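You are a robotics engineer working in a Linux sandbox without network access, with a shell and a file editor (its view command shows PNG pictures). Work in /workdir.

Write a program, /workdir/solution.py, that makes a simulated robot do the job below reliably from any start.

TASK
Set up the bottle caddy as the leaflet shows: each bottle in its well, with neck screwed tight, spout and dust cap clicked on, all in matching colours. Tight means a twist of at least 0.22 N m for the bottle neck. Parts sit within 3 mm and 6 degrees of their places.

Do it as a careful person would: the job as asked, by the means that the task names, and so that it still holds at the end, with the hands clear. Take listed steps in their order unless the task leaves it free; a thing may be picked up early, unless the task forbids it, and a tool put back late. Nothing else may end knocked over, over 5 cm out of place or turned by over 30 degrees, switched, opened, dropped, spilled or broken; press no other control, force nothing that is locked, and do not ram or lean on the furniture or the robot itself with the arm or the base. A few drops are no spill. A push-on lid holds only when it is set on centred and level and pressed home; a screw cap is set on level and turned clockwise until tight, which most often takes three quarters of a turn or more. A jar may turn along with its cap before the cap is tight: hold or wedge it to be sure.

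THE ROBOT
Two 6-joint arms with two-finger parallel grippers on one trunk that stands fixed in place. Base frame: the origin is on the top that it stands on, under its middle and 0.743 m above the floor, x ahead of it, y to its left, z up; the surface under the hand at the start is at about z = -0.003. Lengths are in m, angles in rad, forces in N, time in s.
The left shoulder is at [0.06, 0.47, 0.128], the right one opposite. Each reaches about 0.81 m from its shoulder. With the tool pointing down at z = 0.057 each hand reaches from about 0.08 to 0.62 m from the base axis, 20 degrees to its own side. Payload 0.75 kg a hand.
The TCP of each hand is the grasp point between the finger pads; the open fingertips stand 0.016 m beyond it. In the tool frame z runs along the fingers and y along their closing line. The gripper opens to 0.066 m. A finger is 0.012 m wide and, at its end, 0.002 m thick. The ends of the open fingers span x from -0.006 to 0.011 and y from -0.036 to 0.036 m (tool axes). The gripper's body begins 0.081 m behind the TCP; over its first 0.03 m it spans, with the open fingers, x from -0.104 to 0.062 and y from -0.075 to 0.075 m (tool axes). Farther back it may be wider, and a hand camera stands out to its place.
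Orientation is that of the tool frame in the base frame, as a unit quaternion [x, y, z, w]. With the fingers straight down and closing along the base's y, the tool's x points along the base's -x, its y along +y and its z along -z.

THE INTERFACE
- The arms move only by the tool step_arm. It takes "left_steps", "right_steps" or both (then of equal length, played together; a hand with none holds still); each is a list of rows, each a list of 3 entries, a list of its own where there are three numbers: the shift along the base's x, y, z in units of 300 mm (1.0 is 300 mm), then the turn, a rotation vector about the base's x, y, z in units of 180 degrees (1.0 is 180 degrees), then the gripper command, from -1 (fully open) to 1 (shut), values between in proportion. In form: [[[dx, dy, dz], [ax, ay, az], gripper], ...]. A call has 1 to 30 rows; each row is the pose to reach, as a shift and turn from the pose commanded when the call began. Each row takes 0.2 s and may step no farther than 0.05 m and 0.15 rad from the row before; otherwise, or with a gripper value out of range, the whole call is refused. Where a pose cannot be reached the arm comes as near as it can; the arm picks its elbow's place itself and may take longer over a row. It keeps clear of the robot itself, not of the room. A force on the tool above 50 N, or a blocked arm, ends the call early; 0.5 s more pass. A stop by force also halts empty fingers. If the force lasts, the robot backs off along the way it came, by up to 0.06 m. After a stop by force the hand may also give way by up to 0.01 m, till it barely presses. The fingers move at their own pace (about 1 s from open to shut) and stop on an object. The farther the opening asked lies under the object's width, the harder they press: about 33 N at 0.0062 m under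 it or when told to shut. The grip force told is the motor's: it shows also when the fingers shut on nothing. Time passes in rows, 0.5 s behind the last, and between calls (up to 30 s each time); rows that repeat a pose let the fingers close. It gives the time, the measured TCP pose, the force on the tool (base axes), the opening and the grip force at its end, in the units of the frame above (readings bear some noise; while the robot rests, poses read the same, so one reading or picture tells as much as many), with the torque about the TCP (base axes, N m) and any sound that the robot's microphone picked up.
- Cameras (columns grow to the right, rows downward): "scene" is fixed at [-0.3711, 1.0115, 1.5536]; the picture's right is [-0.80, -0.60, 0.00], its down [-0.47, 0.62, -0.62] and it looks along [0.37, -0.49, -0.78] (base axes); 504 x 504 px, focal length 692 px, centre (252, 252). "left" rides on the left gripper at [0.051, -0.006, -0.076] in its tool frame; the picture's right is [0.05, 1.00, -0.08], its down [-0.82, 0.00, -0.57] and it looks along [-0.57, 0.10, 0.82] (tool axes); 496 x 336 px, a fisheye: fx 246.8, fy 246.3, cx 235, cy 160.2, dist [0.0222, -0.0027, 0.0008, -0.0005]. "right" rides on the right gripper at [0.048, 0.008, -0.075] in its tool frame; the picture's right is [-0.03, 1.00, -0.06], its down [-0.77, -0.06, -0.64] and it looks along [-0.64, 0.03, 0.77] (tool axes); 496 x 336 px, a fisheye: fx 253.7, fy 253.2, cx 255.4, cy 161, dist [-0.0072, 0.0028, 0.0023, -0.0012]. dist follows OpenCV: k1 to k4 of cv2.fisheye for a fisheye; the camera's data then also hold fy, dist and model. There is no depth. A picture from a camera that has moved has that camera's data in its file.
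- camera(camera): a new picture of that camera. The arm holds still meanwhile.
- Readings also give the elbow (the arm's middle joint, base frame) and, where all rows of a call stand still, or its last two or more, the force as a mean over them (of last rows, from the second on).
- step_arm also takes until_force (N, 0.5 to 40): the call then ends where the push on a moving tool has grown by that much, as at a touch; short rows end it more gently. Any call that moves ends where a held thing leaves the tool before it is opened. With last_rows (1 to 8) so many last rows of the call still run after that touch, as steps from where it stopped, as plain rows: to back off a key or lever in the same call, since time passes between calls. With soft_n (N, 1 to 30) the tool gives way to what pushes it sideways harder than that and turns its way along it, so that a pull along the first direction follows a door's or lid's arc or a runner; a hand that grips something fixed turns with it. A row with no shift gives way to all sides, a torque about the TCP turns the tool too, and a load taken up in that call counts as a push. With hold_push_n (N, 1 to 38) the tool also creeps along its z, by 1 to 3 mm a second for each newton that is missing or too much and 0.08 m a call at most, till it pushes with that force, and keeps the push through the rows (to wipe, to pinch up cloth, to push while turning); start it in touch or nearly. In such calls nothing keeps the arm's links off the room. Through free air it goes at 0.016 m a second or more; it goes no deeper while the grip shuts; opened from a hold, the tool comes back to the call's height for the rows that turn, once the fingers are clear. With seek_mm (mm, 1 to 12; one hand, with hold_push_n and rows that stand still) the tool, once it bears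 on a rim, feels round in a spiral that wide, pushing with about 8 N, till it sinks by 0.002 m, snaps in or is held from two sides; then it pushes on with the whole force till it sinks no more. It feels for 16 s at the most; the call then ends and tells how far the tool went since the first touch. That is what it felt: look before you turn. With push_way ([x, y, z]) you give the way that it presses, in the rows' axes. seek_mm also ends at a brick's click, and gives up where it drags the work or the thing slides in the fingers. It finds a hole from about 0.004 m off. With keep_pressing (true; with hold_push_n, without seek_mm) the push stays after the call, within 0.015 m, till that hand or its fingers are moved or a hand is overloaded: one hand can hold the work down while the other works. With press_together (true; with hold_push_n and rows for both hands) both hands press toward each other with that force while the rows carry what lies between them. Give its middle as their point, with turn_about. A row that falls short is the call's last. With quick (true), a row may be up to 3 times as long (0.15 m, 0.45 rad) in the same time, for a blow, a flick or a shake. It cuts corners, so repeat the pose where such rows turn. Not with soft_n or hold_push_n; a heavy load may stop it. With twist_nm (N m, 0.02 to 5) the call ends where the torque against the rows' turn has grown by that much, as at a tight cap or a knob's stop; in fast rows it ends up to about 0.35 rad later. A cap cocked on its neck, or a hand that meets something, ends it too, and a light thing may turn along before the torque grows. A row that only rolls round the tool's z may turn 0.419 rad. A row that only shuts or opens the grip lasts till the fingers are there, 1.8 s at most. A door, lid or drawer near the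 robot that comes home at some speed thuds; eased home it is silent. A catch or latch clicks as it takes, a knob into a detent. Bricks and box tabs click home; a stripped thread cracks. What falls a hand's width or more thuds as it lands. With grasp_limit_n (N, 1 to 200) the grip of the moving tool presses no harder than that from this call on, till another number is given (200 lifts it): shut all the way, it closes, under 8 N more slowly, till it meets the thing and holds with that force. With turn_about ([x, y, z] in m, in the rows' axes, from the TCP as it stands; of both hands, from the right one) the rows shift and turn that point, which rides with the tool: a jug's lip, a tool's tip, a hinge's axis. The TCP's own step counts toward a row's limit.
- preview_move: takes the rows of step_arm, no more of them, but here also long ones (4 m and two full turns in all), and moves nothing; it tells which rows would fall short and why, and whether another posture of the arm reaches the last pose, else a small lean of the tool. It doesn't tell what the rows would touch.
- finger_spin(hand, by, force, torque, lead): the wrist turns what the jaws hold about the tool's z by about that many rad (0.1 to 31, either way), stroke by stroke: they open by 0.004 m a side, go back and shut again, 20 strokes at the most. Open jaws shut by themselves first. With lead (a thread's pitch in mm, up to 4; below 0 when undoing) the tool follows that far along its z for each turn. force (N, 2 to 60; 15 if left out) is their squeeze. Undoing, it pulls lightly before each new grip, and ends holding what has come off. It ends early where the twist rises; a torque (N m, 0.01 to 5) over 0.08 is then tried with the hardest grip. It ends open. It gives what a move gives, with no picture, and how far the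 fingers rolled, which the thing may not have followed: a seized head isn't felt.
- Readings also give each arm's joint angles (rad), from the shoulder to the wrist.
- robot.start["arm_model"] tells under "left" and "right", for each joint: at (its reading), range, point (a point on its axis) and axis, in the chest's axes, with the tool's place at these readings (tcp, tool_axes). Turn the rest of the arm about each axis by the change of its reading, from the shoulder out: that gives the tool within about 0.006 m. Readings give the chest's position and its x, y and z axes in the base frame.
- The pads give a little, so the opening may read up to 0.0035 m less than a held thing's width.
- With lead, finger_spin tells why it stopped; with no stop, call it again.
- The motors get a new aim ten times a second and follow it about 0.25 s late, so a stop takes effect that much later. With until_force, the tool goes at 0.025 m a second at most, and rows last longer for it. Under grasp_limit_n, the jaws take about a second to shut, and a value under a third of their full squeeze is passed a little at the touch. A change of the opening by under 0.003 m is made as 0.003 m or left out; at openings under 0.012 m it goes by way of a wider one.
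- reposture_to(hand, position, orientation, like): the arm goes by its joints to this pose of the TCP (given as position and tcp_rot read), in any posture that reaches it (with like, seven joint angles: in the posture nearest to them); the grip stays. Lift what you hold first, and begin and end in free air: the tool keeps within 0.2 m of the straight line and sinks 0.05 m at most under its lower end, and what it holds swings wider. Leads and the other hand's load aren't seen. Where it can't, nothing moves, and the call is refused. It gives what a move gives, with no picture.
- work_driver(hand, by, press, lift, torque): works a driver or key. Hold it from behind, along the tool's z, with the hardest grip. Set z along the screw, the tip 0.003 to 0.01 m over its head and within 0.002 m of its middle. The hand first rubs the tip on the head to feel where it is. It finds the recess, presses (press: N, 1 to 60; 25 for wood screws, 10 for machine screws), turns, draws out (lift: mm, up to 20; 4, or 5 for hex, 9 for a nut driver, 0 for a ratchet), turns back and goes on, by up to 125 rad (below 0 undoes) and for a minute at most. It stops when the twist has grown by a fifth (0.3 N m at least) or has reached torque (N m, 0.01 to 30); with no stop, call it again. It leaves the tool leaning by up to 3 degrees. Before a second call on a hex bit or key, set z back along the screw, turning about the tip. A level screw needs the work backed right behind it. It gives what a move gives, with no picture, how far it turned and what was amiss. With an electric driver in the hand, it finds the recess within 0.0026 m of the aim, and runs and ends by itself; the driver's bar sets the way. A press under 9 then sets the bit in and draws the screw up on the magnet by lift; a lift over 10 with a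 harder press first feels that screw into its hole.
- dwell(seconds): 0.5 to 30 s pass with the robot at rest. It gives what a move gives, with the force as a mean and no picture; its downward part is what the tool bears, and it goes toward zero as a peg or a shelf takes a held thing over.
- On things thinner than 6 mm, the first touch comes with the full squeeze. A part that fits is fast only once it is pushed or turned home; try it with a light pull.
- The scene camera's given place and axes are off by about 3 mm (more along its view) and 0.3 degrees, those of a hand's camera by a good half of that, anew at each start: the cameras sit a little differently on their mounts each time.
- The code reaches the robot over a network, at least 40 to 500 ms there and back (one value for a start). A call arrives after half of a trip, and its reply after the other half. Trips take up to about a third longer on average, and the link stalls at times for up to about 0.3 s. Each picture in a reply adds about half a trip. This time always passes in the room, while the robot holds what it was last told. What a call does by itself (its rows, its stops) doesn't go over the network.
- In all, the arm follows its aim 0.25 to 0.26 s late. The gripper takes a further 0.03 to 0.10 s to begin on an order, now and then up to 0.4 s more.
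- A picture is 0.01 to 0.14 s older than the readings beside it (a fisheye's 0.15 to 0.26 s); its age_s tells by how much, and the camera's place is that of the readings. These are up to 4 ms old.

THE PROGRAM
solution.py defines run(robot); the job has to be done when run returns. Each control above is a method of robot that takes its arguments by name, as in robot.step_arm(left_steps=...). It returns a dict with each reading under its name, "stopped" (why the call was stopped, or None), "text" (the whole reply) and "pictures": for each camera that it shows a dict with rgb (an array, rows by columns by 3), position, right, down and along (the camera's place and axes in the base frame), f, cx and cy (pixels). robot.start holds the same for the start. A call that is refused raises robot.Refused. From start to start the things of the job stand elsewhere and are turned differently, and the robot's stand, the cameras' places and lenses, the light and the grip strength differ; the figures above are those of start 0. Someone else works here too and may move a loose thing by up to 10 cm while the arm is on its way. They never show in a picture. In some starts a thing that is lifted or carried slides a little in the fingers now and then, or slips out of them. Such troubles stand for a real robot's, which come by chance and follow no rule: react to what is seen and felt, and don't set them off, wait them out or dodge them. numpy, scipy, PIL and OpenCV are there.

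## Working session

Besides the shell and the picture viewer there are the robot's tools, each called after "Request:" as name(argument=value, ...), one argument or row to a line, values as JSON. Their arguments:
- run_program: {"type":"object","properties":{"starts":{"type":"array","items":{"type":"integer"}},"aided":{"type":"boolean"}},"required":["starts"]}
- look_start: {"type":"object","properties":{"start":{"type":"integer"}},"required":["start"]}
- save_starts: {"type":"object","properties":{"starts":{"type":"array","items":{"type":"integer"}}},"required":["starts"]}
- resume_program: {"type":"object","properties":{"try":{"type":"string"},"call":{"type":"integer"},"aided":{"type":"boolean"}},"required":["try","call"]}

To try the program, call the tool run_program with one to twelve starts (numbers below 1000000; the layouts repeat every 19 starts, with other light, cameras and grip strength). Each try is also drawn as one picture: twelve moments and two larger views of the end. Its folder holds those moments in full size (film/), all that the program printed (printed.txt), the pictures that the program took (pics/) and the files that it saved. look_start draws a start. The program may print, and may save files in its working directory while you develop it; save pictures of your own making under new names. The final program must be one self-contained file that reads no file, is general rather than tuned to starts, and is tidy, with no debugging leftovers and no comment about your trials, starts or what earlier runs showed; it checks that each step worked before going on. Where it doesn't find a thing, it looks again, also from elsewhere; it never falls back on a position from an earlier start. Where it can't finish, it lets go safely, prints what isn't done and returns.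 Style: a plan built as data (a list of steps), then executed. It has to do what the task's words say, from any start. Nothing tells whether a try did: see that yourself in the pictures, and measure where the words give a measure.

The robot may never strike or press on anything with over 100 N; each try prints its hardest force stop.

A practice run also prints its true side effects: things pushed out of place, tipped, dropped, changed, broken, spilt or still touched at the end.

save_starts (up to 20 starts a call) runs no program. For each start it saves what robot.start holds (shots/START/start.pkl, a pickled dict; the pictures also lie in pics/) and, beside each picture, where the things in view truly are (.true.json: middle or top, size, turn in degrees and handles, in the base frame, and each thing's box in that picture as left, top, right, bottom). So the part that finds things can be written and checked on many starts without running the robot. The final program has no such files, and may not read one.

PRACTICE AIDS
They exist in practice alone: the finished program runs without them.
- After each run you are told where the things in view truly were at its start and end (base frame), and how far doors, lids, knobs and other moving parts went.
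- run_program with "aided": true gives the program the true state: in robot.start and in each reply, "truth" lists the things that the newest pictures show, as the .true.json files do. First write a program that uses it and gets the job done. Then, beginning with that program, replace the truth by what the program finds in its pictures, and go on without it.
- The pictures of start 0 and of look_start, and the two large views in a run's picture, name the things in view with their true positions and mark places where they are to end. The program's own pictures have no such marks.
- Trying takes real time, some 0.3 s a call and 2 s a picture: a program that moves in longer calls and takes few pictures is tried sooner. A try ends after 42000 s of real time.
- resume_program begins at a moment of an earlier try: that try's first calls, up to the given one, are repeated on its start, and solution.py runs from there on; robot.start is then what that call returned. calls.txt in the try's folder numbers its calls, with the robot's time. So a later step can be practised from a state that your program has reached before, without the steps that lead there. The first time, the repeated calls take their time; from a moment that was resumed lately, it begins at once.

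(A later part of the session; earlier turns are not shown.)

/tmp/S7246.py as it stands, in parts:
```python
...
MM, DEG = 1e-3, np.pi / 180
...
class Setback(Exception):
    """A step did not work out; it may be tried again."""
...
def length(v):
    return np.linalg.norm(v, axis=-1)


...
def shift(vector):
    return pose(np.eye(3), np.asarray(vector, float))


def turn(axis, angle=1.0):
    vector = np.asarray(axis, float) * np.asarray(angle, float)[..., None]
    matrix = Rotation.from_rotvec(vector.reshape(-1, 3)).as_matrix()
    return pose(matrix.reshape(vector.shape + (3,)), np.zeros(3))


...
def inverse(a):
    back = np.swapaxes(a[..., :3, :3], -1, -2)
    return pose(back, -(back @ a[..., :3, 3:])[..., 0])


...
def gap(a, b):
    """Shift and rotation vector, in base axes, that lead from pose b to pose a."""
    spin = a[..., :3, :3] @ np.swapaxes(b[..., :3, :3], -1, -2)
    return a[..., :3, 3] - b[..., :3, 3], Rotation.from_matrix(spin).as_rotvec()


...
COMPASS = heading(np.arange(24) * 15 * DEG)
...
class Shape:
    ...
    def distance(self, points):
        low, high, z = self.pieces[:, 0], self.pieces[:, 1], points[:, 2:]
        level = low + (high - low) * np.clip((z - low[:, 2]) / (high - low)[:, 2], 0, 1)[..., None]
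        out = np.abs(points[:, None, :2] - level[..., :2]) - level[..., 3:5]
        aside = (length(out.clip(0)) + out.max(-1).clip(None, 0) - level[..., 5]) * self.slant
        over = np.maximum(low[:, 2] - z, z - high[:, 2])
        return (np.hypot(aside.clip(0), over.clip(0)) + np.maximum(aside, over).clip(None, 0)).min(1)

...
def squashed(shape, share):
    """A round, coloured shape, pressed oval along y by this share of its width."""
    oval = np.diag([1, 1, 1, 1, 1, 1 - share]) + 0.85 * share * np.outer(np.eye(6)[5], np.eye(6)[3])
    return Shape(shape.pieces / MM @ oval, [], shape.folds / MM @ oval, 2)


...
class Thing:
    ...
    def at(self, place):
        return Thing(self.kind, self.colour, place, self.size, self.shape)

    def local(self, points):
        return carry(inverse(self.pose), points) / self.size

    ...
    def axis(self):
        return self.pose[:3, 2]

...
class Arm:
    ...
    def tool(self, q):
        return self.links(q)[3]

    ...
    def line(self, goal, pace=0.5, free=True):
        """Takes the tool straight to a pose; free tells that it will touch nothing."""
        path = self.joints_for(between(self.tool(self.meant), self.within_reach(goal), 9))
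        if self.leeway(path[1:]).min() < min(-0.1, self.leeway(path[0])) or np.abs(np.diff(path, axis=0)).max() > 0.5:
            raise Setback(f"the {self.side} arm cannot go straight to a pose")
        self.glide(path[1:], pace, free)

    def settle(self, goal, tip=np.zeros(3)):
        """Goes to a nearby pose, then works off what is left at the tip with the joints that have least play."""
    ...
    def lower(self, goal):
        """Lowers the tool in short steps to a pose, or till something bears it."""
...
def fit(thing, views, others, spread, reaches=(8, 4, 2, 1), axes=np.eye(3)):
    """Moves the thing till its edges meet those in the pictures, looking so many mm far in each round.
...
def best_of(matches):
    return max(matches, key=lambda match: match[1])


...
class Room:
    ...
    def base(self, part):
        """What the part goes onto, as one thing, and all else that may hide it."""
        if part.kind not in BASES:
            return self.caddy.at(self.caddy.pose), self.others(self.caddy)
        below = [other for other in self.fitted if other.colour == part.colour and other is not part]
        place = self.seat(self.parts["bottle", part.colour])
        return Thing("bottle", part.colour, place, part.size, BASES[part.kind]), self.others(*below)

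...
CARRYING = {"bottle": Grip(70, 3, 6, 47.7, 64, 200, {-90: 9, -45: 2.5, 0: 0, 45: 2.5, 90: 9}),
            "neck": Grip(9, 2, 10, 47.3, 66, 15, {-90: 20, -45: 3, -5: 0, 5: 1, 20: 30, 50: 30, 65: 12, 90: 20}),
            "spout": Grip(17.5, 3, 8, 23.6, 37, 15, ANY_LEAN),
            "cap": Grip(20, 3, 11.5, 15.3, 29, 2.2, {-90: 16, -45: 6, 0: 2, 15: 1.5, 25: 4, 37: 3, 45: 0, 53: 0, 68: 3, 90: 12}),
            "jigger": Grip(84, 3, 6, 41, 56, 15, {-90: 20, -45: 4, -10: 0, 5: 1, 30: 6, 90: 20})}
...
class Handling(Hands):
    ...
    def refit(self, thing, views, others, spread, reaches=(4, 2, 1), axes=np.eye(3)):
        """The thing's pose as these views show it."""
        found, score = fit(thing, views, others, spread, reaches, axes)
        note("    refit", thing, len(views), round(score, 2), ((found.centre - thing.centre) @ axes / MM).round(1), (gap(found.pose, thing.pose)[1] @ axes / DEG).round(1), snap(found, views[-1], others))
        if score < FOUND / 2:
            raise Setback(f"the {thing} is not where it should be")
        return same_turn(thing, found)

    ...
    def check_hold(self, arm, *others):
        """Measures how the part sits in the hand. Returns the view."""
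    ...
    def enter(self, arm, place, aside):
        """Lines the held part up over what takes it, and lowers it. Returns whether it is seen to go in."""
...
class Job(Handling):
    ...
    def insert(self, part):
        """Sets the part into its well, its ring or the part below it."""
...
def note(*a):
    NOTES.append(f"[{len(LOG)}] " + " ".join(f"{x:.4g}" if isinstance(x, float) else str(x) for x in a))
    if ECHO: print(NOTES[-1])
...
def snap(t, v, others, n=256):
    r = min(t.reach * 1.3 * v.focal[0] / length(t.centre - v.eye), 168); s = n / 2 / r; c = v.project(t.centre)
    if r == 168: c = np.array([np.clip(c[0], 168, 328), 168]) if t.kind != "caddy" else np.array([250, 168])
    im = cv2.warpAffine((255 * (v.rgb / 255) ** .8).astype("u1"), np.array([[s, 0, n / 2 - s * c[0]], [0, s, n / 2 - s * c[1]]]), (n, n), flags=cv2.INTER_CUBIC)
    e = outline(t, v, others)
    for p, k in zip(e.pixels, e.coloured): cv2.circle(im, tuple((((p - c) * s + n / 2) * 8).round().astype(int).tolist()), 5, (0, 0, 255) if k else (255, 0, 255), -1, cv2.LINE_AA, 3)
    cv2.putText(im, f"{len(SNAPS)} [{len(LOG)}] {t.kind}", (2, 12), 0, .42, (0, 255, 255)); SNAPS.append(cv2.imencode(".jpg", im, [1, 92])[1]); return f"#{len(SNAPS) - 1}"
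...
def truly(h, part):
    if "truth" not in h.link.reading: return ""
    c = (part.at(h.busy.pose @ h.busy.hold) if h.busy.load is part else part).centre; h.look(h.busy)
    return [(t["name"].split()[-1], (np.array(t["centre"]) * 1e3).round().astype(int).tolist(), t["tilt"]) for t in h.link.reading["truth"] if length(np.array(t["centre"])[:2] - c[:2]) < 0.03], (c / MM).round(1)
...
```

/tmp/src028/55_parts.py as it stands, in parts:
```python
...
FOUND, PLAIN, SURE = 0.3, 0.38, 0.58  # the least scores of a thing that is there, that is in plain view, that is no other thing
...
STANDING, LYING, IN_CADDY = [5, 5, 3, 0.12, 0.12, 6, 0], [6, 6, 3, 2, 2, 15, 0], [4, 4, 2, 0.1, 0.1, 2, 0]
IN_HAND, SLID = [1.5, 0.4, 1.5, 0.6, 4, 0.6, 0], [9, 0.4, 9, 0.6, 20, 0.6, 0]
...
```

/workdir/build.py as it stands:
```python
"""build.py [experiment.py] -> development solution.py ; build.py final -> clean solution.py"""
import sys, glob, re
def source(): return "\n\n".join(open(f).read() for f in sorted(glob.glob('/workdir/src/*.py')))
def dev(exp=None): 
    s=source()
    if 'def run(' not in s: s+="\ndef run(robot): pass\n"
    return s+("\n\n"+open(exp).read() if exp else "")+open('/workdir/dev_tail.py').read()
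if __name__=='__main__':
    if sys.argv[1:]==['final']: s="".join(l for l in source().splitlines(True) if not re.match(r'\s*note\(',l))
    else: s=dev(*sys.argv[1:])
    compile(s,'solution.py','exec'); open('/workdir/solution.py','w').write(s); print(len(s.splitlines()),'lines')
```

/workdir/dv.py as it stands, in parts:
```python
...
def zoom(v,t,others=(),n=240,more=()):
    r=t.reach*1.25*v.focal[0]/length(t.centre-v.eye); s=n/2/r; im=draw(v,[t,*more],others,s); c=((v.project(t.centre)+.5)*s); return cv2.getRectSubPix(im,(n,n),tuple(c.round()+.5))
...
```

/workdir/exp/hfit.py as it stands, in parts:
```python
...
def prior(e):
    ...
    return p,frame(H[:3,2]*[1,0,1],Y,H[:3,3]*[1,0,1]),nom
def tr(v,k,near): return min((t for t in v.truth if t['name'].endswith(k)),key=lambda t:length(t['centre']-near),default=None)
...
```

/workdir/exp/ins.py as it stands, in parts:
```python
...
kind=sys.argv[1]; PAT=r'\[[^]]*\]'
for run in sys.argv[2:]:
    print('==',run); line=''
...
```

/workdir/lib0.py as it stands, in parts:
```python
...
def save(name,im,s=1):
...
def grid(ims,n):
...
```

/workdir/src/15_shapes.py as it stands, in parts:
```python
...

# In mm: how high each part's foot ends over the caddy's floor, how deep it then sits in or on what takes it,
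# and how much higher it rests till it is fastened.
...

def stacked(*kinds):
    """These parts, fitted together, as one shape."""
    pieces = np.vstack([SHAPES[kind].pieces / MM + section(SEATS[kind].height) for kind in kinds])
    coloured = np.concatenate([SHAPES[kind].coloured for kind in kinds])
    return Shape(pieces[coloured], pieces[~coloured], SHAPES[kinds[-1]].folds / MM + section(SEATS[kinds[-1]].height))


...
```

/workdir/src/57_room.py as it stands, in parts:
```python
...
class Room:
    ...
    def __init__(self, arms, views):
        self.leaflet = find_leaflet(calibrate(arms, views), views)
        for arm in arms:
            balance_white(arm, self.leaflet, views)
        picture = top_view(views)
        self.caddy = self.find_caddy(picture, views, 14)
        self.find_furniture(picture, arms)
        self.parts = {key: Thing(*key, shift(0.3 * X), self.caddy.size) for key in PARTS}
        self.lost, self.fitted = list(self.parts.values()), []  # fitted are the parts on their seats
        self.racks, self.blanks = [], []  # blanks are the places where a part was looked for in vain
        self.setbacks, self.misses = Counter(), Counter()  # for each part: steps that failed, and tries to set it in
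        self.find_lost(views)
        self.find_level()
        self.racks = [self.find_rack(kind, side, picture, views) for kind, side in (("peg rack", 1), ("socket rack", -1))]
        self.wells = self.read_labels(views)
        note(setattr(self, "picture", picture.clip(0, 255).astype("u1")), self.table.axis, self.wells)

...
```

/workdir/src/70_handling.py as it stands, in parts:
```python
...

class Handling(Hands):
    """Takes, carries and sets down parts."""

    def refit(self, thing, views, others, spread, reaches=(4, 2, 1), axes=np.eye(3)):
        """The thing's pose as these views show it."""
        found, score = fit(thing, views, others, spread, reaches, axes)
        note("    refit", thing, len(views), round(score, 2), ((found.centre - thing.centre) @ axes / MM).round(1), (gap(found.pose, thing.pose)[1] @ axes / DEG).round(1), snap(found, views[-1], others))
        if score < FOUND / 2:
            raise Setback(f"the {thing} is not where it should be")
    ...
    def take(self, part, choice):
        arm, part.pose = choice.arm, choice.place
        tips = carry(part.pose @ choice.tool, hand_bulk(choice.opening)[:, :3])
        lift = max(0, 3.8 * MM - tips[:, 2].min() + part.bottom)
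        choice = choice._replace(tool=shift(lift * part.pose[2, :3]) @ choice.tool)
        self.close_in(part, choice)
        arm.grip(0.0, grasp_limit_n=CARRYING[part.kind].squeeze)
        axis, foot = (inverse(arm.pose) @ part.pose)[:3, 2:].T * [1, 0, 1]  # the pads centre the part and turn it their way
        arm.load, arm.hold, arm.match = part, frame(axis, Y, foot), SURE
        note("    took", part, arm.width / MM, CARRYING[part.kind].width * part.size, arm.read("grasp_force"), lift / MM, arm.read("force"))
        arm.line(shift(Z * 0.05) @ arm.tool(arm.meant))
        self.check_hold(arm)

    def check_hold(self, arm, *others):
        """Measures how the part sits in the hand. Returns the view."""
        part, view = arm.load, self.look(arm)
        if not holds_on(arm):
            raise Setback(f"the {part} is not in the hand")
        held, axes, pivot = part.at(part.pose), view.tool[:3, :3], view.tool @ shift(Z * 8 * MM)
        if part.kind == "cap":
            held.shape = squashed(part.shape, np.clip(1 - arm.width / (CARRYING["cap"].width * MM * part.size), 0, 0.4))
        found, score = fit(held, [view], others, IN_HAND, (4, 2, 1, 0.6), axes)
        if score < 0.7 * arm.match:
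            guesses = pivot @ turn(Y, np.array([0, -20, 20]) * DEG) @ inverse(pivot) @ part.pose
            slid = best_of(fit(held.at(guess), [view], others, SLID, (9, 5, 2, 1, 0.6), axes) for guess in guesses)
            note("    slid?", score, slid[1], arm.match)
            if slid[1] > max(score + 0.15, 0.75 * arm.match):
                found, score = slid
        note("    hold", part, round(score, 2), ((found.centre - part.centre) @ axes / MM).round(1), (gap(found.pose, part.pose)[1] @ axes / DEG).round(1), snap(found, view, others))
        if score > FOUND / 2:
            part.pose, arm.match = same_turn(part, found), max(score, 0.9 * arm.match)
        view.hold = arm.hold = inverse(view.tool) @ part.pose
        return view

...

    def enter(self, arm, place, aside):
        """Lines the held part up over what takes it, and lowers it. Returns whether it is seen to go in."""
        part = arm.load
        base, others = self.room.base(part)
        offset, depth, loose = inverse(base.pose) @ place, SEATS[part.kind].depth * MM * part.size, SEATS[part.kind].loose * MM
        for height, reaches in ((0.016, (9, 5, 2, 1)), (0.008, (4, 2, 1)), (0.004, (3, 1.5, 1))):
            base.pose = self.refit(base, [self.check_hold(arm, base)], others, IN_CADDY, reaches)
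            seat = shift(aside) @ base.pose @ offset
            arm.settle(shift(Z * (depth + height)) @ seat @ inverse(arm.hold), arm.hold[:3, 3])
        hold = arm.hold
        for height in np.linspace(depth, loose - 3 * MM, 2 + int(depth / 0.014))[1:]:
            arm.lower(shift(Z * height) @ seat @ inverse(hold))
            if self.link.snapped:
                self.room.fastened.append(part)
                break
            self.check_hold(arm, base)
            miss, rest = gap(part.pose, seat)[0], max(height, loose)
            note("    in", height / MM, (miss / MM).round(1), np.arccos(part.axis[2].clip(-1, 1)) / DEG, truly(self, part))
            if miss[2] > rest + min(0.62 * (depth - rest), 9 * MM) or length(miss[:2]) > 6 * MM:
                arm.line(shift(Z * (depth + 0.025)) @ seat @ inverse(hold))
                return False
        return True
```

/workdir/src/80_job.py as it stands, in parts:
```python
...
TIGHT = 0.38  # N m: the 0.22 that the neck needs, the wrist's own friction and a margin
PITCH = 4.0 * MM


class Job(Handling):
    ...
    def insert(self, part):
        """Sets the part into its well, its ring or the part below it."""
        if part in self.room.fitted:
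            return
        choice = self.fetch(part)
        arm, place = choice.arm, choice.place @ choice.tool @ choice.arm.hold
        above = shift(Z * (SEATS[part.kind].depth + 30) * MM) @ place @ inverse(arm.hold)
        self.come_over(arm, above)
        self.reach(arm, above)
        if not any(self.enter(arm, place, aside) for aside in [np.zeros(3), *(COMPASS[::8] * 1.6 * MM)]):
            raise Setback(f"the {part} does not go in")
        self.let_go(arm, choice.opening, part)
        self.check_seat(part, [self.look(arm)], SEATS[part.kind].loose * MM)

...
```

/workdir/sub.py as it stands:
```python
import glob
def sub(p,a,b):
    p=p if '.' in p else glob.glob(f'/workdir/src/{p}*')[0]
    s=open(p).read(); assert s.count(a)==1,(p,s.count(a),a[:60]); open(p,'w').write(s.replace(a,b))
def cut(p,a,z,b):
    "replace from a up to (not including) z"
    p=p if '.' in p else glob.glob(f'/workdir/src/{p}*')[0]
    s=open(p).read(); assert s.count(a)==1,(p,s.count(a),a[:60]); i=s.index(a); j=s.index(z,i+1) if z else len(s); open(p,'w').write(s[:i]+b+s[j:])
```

```bash
cd /workdir && cat >> src/55_parts.py <<'E'


def find_held(part, view, others, match):
    """The part between the pads, and its score. If that falls short of the last match, it may have slid or swung."""
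    held, axes, pivot = part.at(part.pose), view.tool[:3, :3], view.tool @ shift(np.array([3, 0, 10]) * MM)
    if part.kind == "cap":
        held.shape = squashed(part.shape, np.clip(1 - view.width / (CARRYING["cap"].width * MM * part.size), 0, 0.4))
    found, score = fit(held, [view], others, IN_HAND, (4, 2, 1, 0.6), axes)
    if score > max(0.85 * match, SURE):
        return found, score
    swung = pivot @ turn(Y, np.arange(-4, 5) * 6 * MM / part.reach) @ inverse(pivot) @ part.pose
    guesses = shift(np.outer([-0.2, 0, 0.2], Z * part.reach))[:, None] @ swung
    rough = [fit(held.at(guess), [view], others, SLID, (6, 3, 1), axes) for guess in guesses.reshape(-1, 4, 4)]
    fine = [fit(guess, [view], others, SLID, (3, 2, 1, 0.6), axes) for guess, _ in sorted(rough, key=lambda m: -m[1])[:4]]
    slid = best_of((thing, share * (thing.shape.distance(thing.local(pivot[None, :3, 3]))[0] < 0)) for thing, share in fine)
    note("    slid?", score, slid[1], match)
    return slid if slid[1] > max(score + 0.1, 0.7 * match) else (found, score)
E
cat > exp/hfit3.py <<'E'
import sys,time; sys.path.insert(0,'exp')
from hfit import *
t0=time.time()
for e in E:
    k=e['key'][0]; p,H,nom=prior(e); R=e['room']; base,others=R.base(p); m=SURE; txt=[]; e0=None; bad=False; on=False
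    for i in e['holds']+e['after']:
        v=e['V'][i]; p.pose=v.tool@H; on|=i in e['bases']; n=len(S.NOTES)
        f,sc=find_held(p,v,[base] if on else [],m); wide=len(S.NOTES)>n; jump=length(f.centre-p.centre)/MM; rot=np.arccos(min(1,f.axis@p.axis))/DEG
        if sc>FOUND/2: H=inverse(v.tool)@f.pose; m=max(sc,.9*m)
        v.load=p; v.hold=H
        if i in e['bases']: base,sb=fit(base,[v],others,IN_CADDY,(9,5,2,1))
        t=tr(v,k,f.centre)
        if not t or length(t['centre']-f.centre)>.04: txt.append(f"{i}{'*'*wide} {sc:.2f}?"); continue
        err=(f.centre-t['centre'])/MM; dt=np.arccos(f.axis[2])/DEG-t['tilt']
        if jump>4 or rot>8 or abs(dt)>7 or abs(err[2])>7: bad=True
        txt.append(f"{i}{'*'*wide} {sc:.2f}"+(f" J{jump:.0f}/{rot:.0f}d" if jump>3 or rot>6 else '')+f" z{err[2]:.0f} t{dt:.0f}")
    print(e['run'][-1],p,f"l{e['lean']:.0f}",' | '.join(txt) if bad else f"ok wide {sum('*' in x for x in txt)}/{len(txt)}")
print(time.time()-t0)
E
sed -i 's/^IN_HAND, SLID = .*/IN_HAND, SLID = [1.5, 0.4, 1.5, 0.6, 4, 0.6, 0], [6, 0.4, 6, 0.6, 12, 0.6, 0]/' src/55_parts.py; ./py exp/hfit3.py | grep -v "ok wide 0"
```

```text
0 green bottle l0 88 0.67 J3/1d z-2 t0 | 93* 0.79 J10/1d z-2 t-1 | 95 0.79 z-2 t-1 | 100 0.78 z-2 t-0 | 110 0.72 z-3 t-1 | 113 0.74 z-2 t-0 | 116 0.79 z-2 t-1 | 121 0.79 z-2 t-0 | 125 0.77 z-2 t-1 | 128 0.77 z-2 t0 | 131 0.78 z-2 t-0 | 134 0.78 z-2 t-0 | 136 0.78 z-2 t-0 | 143 0.75 z-2 t0 | 148 0.74 z-2 t1
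0 yellow bottle l15 ok wide 1/6
0 orange neck l-15 ok wide 5/5
0 red neck l-15 ok wide 5/5
0 yellow neck l-7 ok wide 3/5
0 green spout l45 ok wide 4/5
0 red spout l38 ok wide 1/5
0 red cap l45 ok wide 1/7
0 yellow cap l98 ok wide 1/2
0 yellow cap l45 ok wide 1/7
0 copper jigger l-22 ok wide 6/17
9 green cap l-22 87* 0.80 J4/70d z-1 t1 | 92 0.75 z2 t1
9 orange bottle l0 ok wide 1/6
9 red bottle l7 204* 0.82 J21/2d z-3 t1 | 208 0.87 z-1 t-1 | 210 0.87 z-1 t-1 | 212 0.89 z1 t-0 | 222 0.85 z1 t-1 | 225 0.85 z1 t-1 | 228 0.88 z1 t-1 | 233 0.89 z1 t-1 | 238 0.89 z1 t-1 | 248 0.86 z1 t-1 | 251 0.85 z1 t-1 | 254 0.88 z1 t-0 | 259 0.89 z0 t-1 | 264 0.88 z1 t-1 | 274 0.84 z0 t-1 | 280 0.84 z0 t-1
9 yellow bottle l45 ok wide 1/14
9 green neck l-30 396 0.64 z-2 t-1 | 401* 0.57 z-6 t-0 | 406* 0.57 z-7 t0 | 410* 0.55 z-7 t0 | 422* 0.56 z-7 t2
9 orange neck l-7 ok wide 1/1
9 red neck l-7 ok wide 1/5
9 yellow neck l-30 ok wide 5/5
9 orange neck l-135 ok wide 1/2
9 orange neck l-67 807 0.71 z-1 t2 | 812 0.65 z-7 t-2 | 817 0.66 z-8 t-2 | 821 0.67 z-8 t-2 | 831* 0.55 z-7 t1
9 red spout l-52 ok wide 5/5
9 yellow spout l68 ok wide 4/5
9 green cap l38 1762* 0.76 J10/8d z-4 t-9 | 1766* 0.70 J7/12d z-3 t1 | 1768 0.69 z-2 t1 | 1773 0.68 z-2 t0 | 1780 0.59 z-7 t-7 | 1785 0.63 J2/6d z-5 t-1 | 1791* 0.75 J14/1d z-2 t6
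9 red cap l68 ok wide 2/7
9 yellow cap l60 ok wide 7/7
9 copper jigger l-22 ok wide 7/17
6 orange cap l-22 83* 0.48 z-12 t-68 | 87* 0.65 J8/54d z-6 t-14
6 yellow bottle l-22 ok wide 2/6
6 green neck l-15 ok wide 5/5
6 green spout l60 ok wide 4/5
6 orange spout l45 ok wide 8/9
6 red spout l60 ok wide 3/5
6 yellow spout l45 ok wide 1/5
6 green cap l60 1078 0.80 z-2 t-1 | 1084 0.77 z-3 t-0 | 1089 0.80 z-3 t0 | 1094 0.79 z-3 t0 | 1103 0.68 z-2 t2 | 1108* 0.72 J7/8d z2 t9 | 1114 0.68 J1/7d z2 t6
6 orange cap l38 1170* 0.73 J3/11d z-5 t-11 | 1175* 0.71 J5/11d z0 t0 | 1180 0.71 z0 t0 | 1183 0.71 z-0 t0 | 1193* 0.75 J4/62d z1 t-9 | 1198* 0.73 J4/14d z-2 t1 | 1201 0.73 z-2 t1 | 1206 0.75 z-2 t0 | 1211 0.69 z-2 t1 | 1219* 0.04 z-7 t23
6 red cap l52 1248 0.83 z-3 t1 | 1252 0.73 z-5 t1 | 1257 0.70 z-6 t1 | 1262 0.74 z-6 t1 | 1272* 0.63 J8/3d z-12 t-34 | 1275* 0.54 z-13 t-33 | 1280* 0.51 z-11 t12 | 1284* 0.45 z-11 t23 | 1289 0.60 z-8 t41 | 1292* 0.81 J8/40d z-3 t1 | 1296 0.81 z-2 t1 | 1301 0.78 z-3 t0 | 1306 0.78 z-3 t-1 | 1309 0.78 z-2 t-1 | 1313 0.74 z-3 t-1 | 1316 0.80 z-3 t-0 | 1322 0.75 z-3 t-1 | 1329 0.85 z-2 t-0
6 red cap l23 1515 0.63 z-1 t1 | 1519* 0.61 J3/11d z-2 t11 | 1524* 0.61 J5/22d z1 t8 | 1529* 0.55 z1 t9 | 1539* 0.37 z1 t10 | 1542* 0.46 z1 t10 | 1545* 0.56 z-0 t6 | 1550* 0.56 z-0 t5 | 1555* 0.56 J4/20d z-3 t1 | 1563* 0.55 J5/22d z-1 t7 | 1567* 0.42 z-1 t7 | 1572* 0.48 z0 t9
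41.71398711204529
```

```bash
cd /workdir && cat > /tmp/a.py <<'E'
import sys,time; sys.path.insert(0,'exp')
from hfit import *
ims=[]
for e in E:
    k=e['key'][0]
    if k!='cap' or e['holds'][0] not in (1170,1762,1248): continue
    p,H,nom=prior(e); R=e['room']; base,others=R.base(p); m=SURE; on=False
    for i in e['holds']+e['after']:
        v=e['V'][i]; p.pose=v.tool@H; on|=i in e['bases']; n=len(S.NOTES)
        f,sc=find_held(p,v,[base] if on else [],m)
        if i in (1170,1175,1762,1766,1262,1272):
            q=p.at(p.pose); q.shape=f.shape; g,s0=fit(q,[v],[],IN_HAND,(4,2,1,.6),v.tool[:3,:3]); print(i,s0,sc,v.width/MM,p.size,[round(np.arctan2(x.axis@v.tool[:3,0],-x.axis@v.tool[:3,2])/DEG) for x in (q,g,f)])
            ims+=[zoom(v,q,[],210),zoom(v,g,[],210),zoom(v,f,[],210)]
        if sc>FOUND/2: H=inverse(v.tool)@f.pose; m=max(sc,.9*m)
        v.load=p; v.hold=H
        if i in e['bases']: base,sb=fit(base,[v],others,IN_CADDY,(9,5,2,1))
save('a',grid(ims,6))
E
./py /tmp/a.py
```

```text
1762 0.4889668588239809 0.7617438972995161 11.2 1.028449219392644 [37, 39, 30]
1766 0.36152815237666924 0.6950743922485605 11.0 1.028449219392644 [30, 27, 42]
1170 0.43892008465593396 0.7292506396412037 12.0 0.9562260563569459 [37, 38, 26]
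1175 0.2920728104455617 0.7057741101538954 12.0 0.9562260563569459 [26, 29, 37]
1262 0.6457316896599655 0.7370396594107751 12.5 0.9562260563569459 [55, 55, 55]
1272 0.21374701805523724 0.6348924501644592 15.2 0.9562260563569459 [55, 56, 52]
```

View /workdir/v/a.png

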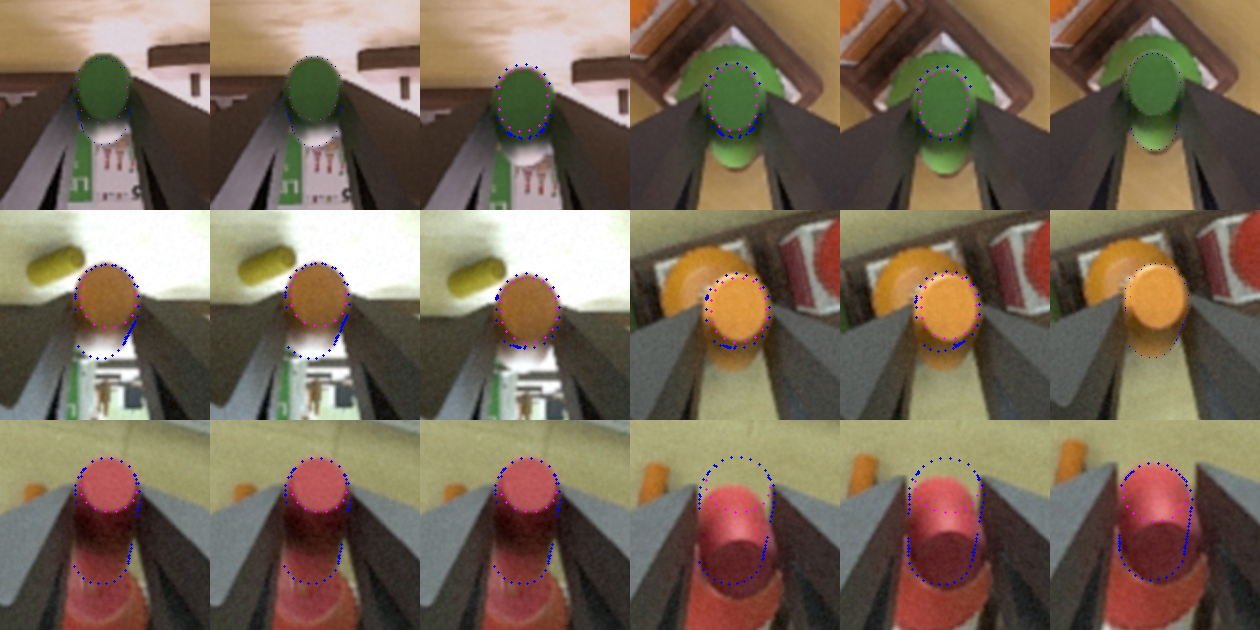

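```bash
cd /workdir && cat > /tmp/a.py <<'E'
import sys,time; sys.path.insert(0,'exp')
from hfit import *
for e in E:
    if e['key'][0]=='cap' and e['bases']: print(e['run'][-1],e['key'][1],e['lean'],[round(e['V'][i].width/MM,1) for i in e['holds']],[round(e['V'][i].width/MM,1) for i in e['after']])
E
./py /tmp/a.py; sed -i "s/^for run in sys.argv\[2:\]:/lean='l?'\nfor run in sys.argv[2:]:/" exp/ins.py; python3 exp/ins.py cap 028_start0 028_start4 028_start9 028_start6| cut -c1-330
```

```text
0 green 45.0 [12.8, 12.8, 12.8, 12.8] [14.7, 14.7, 14.7]
0 orange 60.0 [12.8, 12.8, 12.8, 12.8] [14.7, 14.7, 14.7]
0 red 45.0 [12.2, 12.2, 12.2, 12.2] [14.7, 14.7, 14.7]
0 yellow 45.0 [12.8, 12.8, 12.8, 12.8] [14.7, 14.7, 14.7]
9 green 38.0 [11.2, 11.0, 11.0, 11.0] [15.2, 15.2, 15.8]
9 red 68.0 [13.5, 13.5, 13.5, 13.5] [15.2, 15.2, 15.2]
9 yellow 60.0 [13.0, 13.0, 13.0, 13.0] [15.0, 15.0, 15.0]
6 green 60.0 [12.0, 12.0, 12.0, 12.0] [14.0, 14.0, 14.0]
6 orange 38.0 [12.0, 12.0, 12.0, 12.0] [14.3, 14.5, 14.5, 14.5, 14.5, 15.0]
6 red 52.0 [12.5, 12.5, 12.5, 12.5] [15.2, 15.2, 15.2, 15.2, 15.2, 15.2, 15.2, 15.2, 15.2, 15.2, 15.2, 15.2, 15.2, 15.2]
6 yellow 68.0 [12.5, 12.5, 12.5, 12.5] [15.0, 15.0, 15.0]
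6 red 23.0 [12.5, 12.5, 12.5, 12.5] [14.5, 14.5, 14.5, 14.5, 14.5, 14.5, 14.5, 14.5]
== 028_start0
[1057] green l-90 w12.2/15.7 h.63(-0.3,1.7,-2d) h.73 [1084] green l45 w12.8/15.7 h.59(-0.6,-0.5,3d) h.58 h.62 h.56 h.63(0.2,-0.8,-4d) IN[-0.9 -0.5 21.2]t5 h.59(-1.0,-0.6,-7d) IN[-4.3 -0.9 9.9]t5 h.59 IN[-4.1 -0.4 -1.]t5 S0.78
[1162] orange l60 w12.8/15.7 h.61 h.79(-1.4,0.0,2d) h.76 h.68 h.7(0.6,-1.2,-4d) IN[-1.2 1.3 20.7]t8 h.73 IN[-1.3 1.7 11.1]t7 h.65(-1.7,-0.2,-5d) IN[-3.8 0.5 2.1]t1 S0.83
[1243] red l45 w12.2/15.7 h.55(-0.1,1.1,5d) h.57 h.54 h.49 h.48(0.3,-0.9,-6d) IN[-1.3 -0.2 19.3]t8 h.53 IN[-2.2 -0.7 10.3]t8 h.61(-1.4,0.5,2d) IN[-1.4 -1.4 -0.8]t1 S0.74
[1336] yellow l98 w12.8/15.7 h.66(0.1,2.1,-1d) h.55(-0.7,-1.4,3d) [1364] yellow l45 w12.8/15.7 h.63(-0.7,0.2,5d) h.58 h.49 h.48 h.54(0.3,-0.6,-5d) IN[0.5 0.2 20.2]t? h.6(-1.4,-0.4,-7d) IN[-2.9 1.2 9.9]t? h.64 IN[-2.5 0.7 4.5]t? S0.58
== 028_start4
[82] orange l45 w14.8/16.7 h.73(-1.2,1.3,-0d) h.72 
[1025] green l45 w14.6/16.7 h.57(-0.0,-0.2,3d) h.63 h.7 h.7 h.64 IN[-0.7 0.3 21.5]t6 h.67 IN[-1.4 0. 10.4]t6 h.71 IN[-1.3 -0.4 -0.2]t1 S0.75
[1105] orange l45 w14.6/16.7 h.58(-0.7,0.5,4d) h.67 h.65 h.67 h.72(0.7,-1.4,-1d) IN[0.4 0.9 23.1]t4 h.73 IN[0.1 1.6 12.4]t4 h.69 IN[0.9 0. 1.3]t1 S0.75
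SETBACK 
SETBACK 
[1191] red l68 w14.8/16.7 h.71(0.4,-1.9,5d) h.75(0.9,-1.5,1d) h.76 h.75 h.69(0.8,-1.4,-2d) IN[-0.2 1.5 22.3]t10 h.65(-0.0,-0.4,3d) IN[0.7 0.8 8.4]t7 h.72 IN[0.9 0.1 4.3]t6 S0.86
[1271] yellow l60 w15.6/16.7 h.77 h.83(-0.5,1.2,-1d) h.76 h.75 h.75(0.5,-1.3,1d) IN[-2.2 -1.5 21.5]t? h.73 IN[-2. -1.2 12.4]t? h.7 IN[-2. -1.1 1.3]t? S0.81
== 028_start9
[85] green l60 w13.8/15.9 h.61(0.4,2.2,1d) h.63(1.8,0.9,1d) 
[1760] green l38 w10.7/15.9 h.73(0.4,2.5,13d) h.67(3.8,-3.3,-16d) h.63(-2.5,1.0,16d) h.52(4.0,-2.5,-18d) h.6(-4.7,-2.9,-0d) IN[5. 2.7 19.2]t8 h.52 IN[4.7 2.4 8.9]t6 h.75(5.4,-5.4,-4d) IN[4.9 2.1 2.7]t0 S0.78
[1842] red l68 w15.2/15.9 h.77(1.0,-1.3,6d) h.65 h.59 h.56 h.64(0.9,-1.7,-2d) IN[-0.8 -0.3 22.1]t5 h.69 IN[-0.9 -0.8 16.9]t5 h.7 IN[-1. -1.1 9.]t5 S0.75
[1926] yellow l60 w13/15.9 h.56(0.4,-0.9,6d) h.55 h.55 h.54 h.49(0.5,-1.4,-2d) IN[-0.5 0.6 20.9]t? h.55 IN[-0.4 1. 12.2]t? h.49(-1.5,-0.3,-7d) IN[-2.4 1.6 6.5]t? S0.69
== 028_start6
[81] orange l60 w11.5/14.8 h.57(-0.5,-0.3,-4d) h.7(-0.7,3.2,2d) 
[1076] green l60 w12/14.8 h.76(-0.9,-0.4,5d) h.74 h.76 h.71 h.7(0.5,-1.6,-4d) IN[-3.2 -2.4 19.9]t6 h.66(0.4,-1.1,1d) IN[-3.9 -2.1 11.2]t6 h.6(-1.3,-0.9,-5d) IN[-4.7 -2.8 1.]t1 S0.81
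[1168] orange l38 w12/14.8 h.65(3.5,-1.7,15d) h.46 h.41 h.39 h.45(3.3,0.8,2d) IN[4.9 0.4 18.6]t57 h.51(3.3,-6.1,-12d) IN[3.8 -0.6 17.6]t62 h.66(-1.7,2.5,13d) h.3(-0.4,-0.4,-3d) h.29(0.7,1.1,3d) h.21 IN[0.6 0.4 15.]t36 SETBACK 
[1246] red l52 w12.5/14.8 h.82(-0.6,1.8,3d) h.66 h.68 h.7 h.55(-2.7,8.8,23d) IN[8.5 -1.3 10.4]t38 h.57 h.51(10.2,-10.8,6d) h.48(1.8,-9.8,31d) h.87(-9.4,5.5,-23d) IN[-33.1 25.6 10.]t22 h.89 h.81 h.79 h.81 IN[-3.1 7.3 17.5]t1 h.77 h.77 h.81 h.78 IN[-5.3 8. 18.1]t1 SETBACK h.84 
[1353] yellow l68 w12.5/14.8 h.59(-0.2,0.5,4d) h.85 h.84 h.83 h.81(0.4,-1.0,-5d) IN[-2. -0.5 19.4]t? h.79 IN[-2.1 0.1 9.7]t? h.75 IN[-2. -0.2 0.5]t? S0.85
SETBACK 
[1513] red l23 w12.5/14.8 h.56 h.55 h.52 h.45 h.31 IN[2.1 -2.6 23.]t1 h.37 IN[2.3 -3. 18.4]t1 h.47(0.8,0.3,6d) h.42 h.39(-0.7,-0.1,-3d) h.5(-1.0,-0.1,-3d) IN[-0.2 2.3 16.6]t4 h.41 IN[0.1 2.1 7.6]t4 h.52 IN[0.8 1.9 -1.9]t4 S0.48
SETBACK 
SETBACK 
SETBACK 
SETBACK 
SETBACK 
SETBACK 
```

```bash
cd /workdir && cat > /tmp/e.py <<'E'
from sub import *
cut('70','''        held, axes, pivot = part.at(part.pose)''','''        note("    hold"''','''        found, score = find_held(part, view, others, arm.match)
''')
sub('70','''((found.centre - part.centre) @ axes / MM).round(1), (gap(found.pose, part.pose)[1] @ axes / DEG).round(1), snap(found, view, others))''','''((found.centre - part.centre) @ view.tool[:3, :3] / MM).round(1), (gap(found.pose, part.pose)[1] @ view.tool[:3, :3] / DEG).round(1), snap(found, view, others))''')
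sub('70','''class Handling(Hands):''','''def check_lean(choice):
    """Makes sure that the part has not swung in the fingers since the choice was made."""
    if choice.arm.hold[:3, 2] @ choice.tool[2, :3] < np.cos(15 * DEG):
        raise Setback(f"the {choice.arm.load} has swung in the fingers")


class Handling(Hands):''')
sub('70','''        self.check_hold(arm)
        arm.line(shift(Z * 0.007)''','''        self.check_hold(arm)
        check_lean(choice)
        arm.line(shift(Z * 0.007)''')
cut('70','''    def enter(self, arm, place, aside):''',None,'''    def enter(self, choice, place, aside):
        """Lines the held part up over what takes it, and lowers it. Returns whether it is seen to go in."""
        arm, part = choice.arm, choice.arm.load
        base, others = self.room.base(part)
        offset, depth, loose = inverse(base.pose) @ place, SEATS[part.kind].depth * MM * part.size, SEATS[part.kind].loose * MM
        for height, reaches in ((0.016, (9, 5, 2, 1)), (0.008, (4, 2, 1)), (0.004, (3, 1.5, 1))):
            base.pose = self.refit(base, [self.check_hold(arm, base)], others, IN_CADDY, reaches)
            check_lean(choice)
            seat = shift(aside) @ base.pose @ offset
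            arm.settle(shift(Z * (depth + height)) @ seat @ inverse(arm.hold), arm.hold[:3, 3])
        hold = arm.hold
        self.link.clicked.discard(part)
        for height in np.linspace(depth, loose - 3 * MM, 2 + int(depth / 0.014))[1:]:
            arm.lower(shift(Z * height) @ seat @ inverse(hold))
            if self.link.snapped:
                break
            self.check_hold(arm, base)
            miss, rest = gap(part.pose, seat)[0], max(height, loose)
            note("    in", height / MM, (miss / MM).round(1), np.arccos(part.axis[2].clip(-1, 1)) / DEG, truly(self, part))
            if not (height - 5 * MM < miss[2] < rest + min(0.62 * (depth - rest), 9 * MM) and length(miss[:2]) < 6 * MM):
                arm.line(shift(Z * (depth + 0.025)) @ seat @ inverse(hold))
                return False
        return True
''')
sub('80','''        if not any(self.enter(arm, place, aside) for aside in [np.zeros(3), *(COMPASS[::8] * 1.6 * MM)]):''','''        if not any(self.enter(choice, place, aside) for aside in ASIDES[:SEATS[part.kind].tries]):''')
sub('80','''PITCH = 4.0 * MM
''','''PITCH = 4.0 * MM
ASIDES = np.vstack([np.zeros(3), 1.5 * COMPASS[::8], 2.4 * COMPASS[4::8], 3 * COMPASS[::8]]) * MM  # where a seat is felt for
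''')
cut('15','# In mm: how high each','\n\ndef stacked','''# In mm: how high each part's foot ends over the caddy's floor, how deep it then sits in or on what takes it, and how
# much higher it rests till it is fastened. Then how often one grip can set it on without its working loose.
Seat = namedtuple("Seat", "height depth loose tries")
SEATS = {"bottle": Seat(0, 24.3, 0, 10), "neck": Seat(95, 11.4, 5, 4), "spout": Seat(129.2, 12, 1.4, 4),
         "cap": Seat(153, 29.8, 1.4, 1), "jigger": Seat(0, 11, 0, 10)}
''')
sub('57','''        self.racks, self.blanks = [], []  # blanks are the places where a part was looked for in vain
        self.setbacks, self.misses = Counter(), Counter()  # for each part: steps that failed, and tries to set it in
''','''        self.racks, self.setbacks, self.blanks = [], Counter(), []  # blanks are where a part was looked for in vain
''')
E
PYTHONPATH=. python3 /tmp/e.py; python3 build.py; cat exp/dry.py | head -40; ls /tmp/r*.pkl
```

```text
1901 lines
from dv import *
S.ECHO=False; S.DRY=True; S.JOINT_DROOP*=0; S.JOINT_PLAY*=0
S.fit=lambda t,*a,**k:(t.at(t.pose),.9); S.Room.missing=lambda s,v:[]; S.colour_share=lambda *a:1.; S.snap=lambda *a:''; S.open_end=lambda *a:1.
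class Dry:
    class Refused(Exception): pass
    def __init__(s,n):
        s.start=readlog(f'007_start{n}')[0]; s.start.pop('truth',0); s.r=dict(s.start,text=''); l=Link(s); s.a={k:Arm(l,k) for k in('left','right')}; l.reading=s.r; s.t=0; s.turned={}; s.h=None; s.calls=0; s.pics=0
    def put(s,k,T):
        a=s.a[k]; s.r[k+'_position']=T[:3,3]; s.r[k+'_tcp_rot']=Rotation.from_matrix(T[:3,:3]).as_quat(); s.r[k+'_joint angles']=np.insert(a.joints_for(T)*[-a.sign,1,1,-a.sign,1,-a.sign],2,0)
    def reposture_to(s,hand,position,orientation,like): s.t+=1; s.put(hand,pose(Rotation.from_quat(orientation).as_matrix(),position)); return {**s.r,'stopped':None,'text':''}
    def step_arm(s,**kw):
        text=''; s.calls+=1; S.LOG.append(0)
        for k,a in s.a.items():
            if k+'_steps' not in kw: continue
            R=kw[k+'_steps']; assert 0<len(R)<=30; P=np.array([[0,0,0]]+[r[0] for r in R])*.3; Q=Rotation.from_rotvec(np.array([[0,0,0]]+[r[1] for r in R])*np.pi)
            assert length(np.diff(P,axis=0)).max()<.05 and (Q[1:]*Q[:-1].inv()).magnitude().max()<.15,'row too long'
            m,w,g=R[-1]; s.t+=len(R)*.2+.9; T=a.read_pose(); T=pose(turn(w,np.pi)[:3,:3]@T[:3,:3],T[:3,3]+np.array(m)*.3); s.put(k,T); wd=(1-g)*.033; s.r[k+'_moment']=np.zeros(3)
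            if g==1:
                p=s.part; wd=CARRYING[p.kind].width*MM*p.size
                if p in s.h.room.fitted:
                    if p.kind=='neck':
                        s.turned[p]=s.turned.get(p,0)+(-w[2]*np.pi+.3)%(2*np.pi)-.3; s.r[k+'_moment']=-T[:3,2]*(.1+.4*(s.turned[p]>9.6))
                    elif m[2]<0: text='snap'
            s.r[k+'_gripper_width']=wd
        return {**s.r,'stopped':None,'text':text}
    def camera(s,camera):
        s.t+=.5; s.pics+=1; a=s.a[camera]; C=a.read_pose()@a.told_mount
        return {'pictures':{camera:{**s.start['pictures'][camera],'position':C[:3,3],'right':C[:3,0],'down':C[:3,1],'along':C[:3,2]}}}
def dry(n,hook=None):
    r=Dry(n); S.NOTES.clear(); S.LOG.clear(); h=r.h=Job(r); t=time.time()
    for a in h.arms: h.travel(a,stance(a,*HOME))
    h.room=pickle.load(open(f'/tmp/r{n}.pkl','rb'))[2]
    if hook: hook(h)
    for name in ('clear','insert','tighten','click'):
        def f(part,g=getattr(h,name)): r.part=part; return g(part)
        setattr(h,name,f)
    try: u=execute(h,PLAN); h.withdraw()
    finally: open(f'/tmp/dry{n}.txt','w').write('\n'.join(S.NOTES))
    print(n,'undone',len(u),'sim',round(r.t),'cpu',round(time.time()-t),'calls',r.calls,'pics',r.pics,'takes',sum('took' in x for x in S.NOTES),flush=True); return h
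if __name__=='__main__':
/tmp/r0.pkl
/tmp/r1.pkl
/tmp/r2.pkl
/tmp/r3.pkl
/tmp/r4.pkl
/tmp/r5.pkl
/tmp/r6.pkl
/tmp/r7.pkl
/tmp/r8.pkl
/tmp/r9.pkl
```

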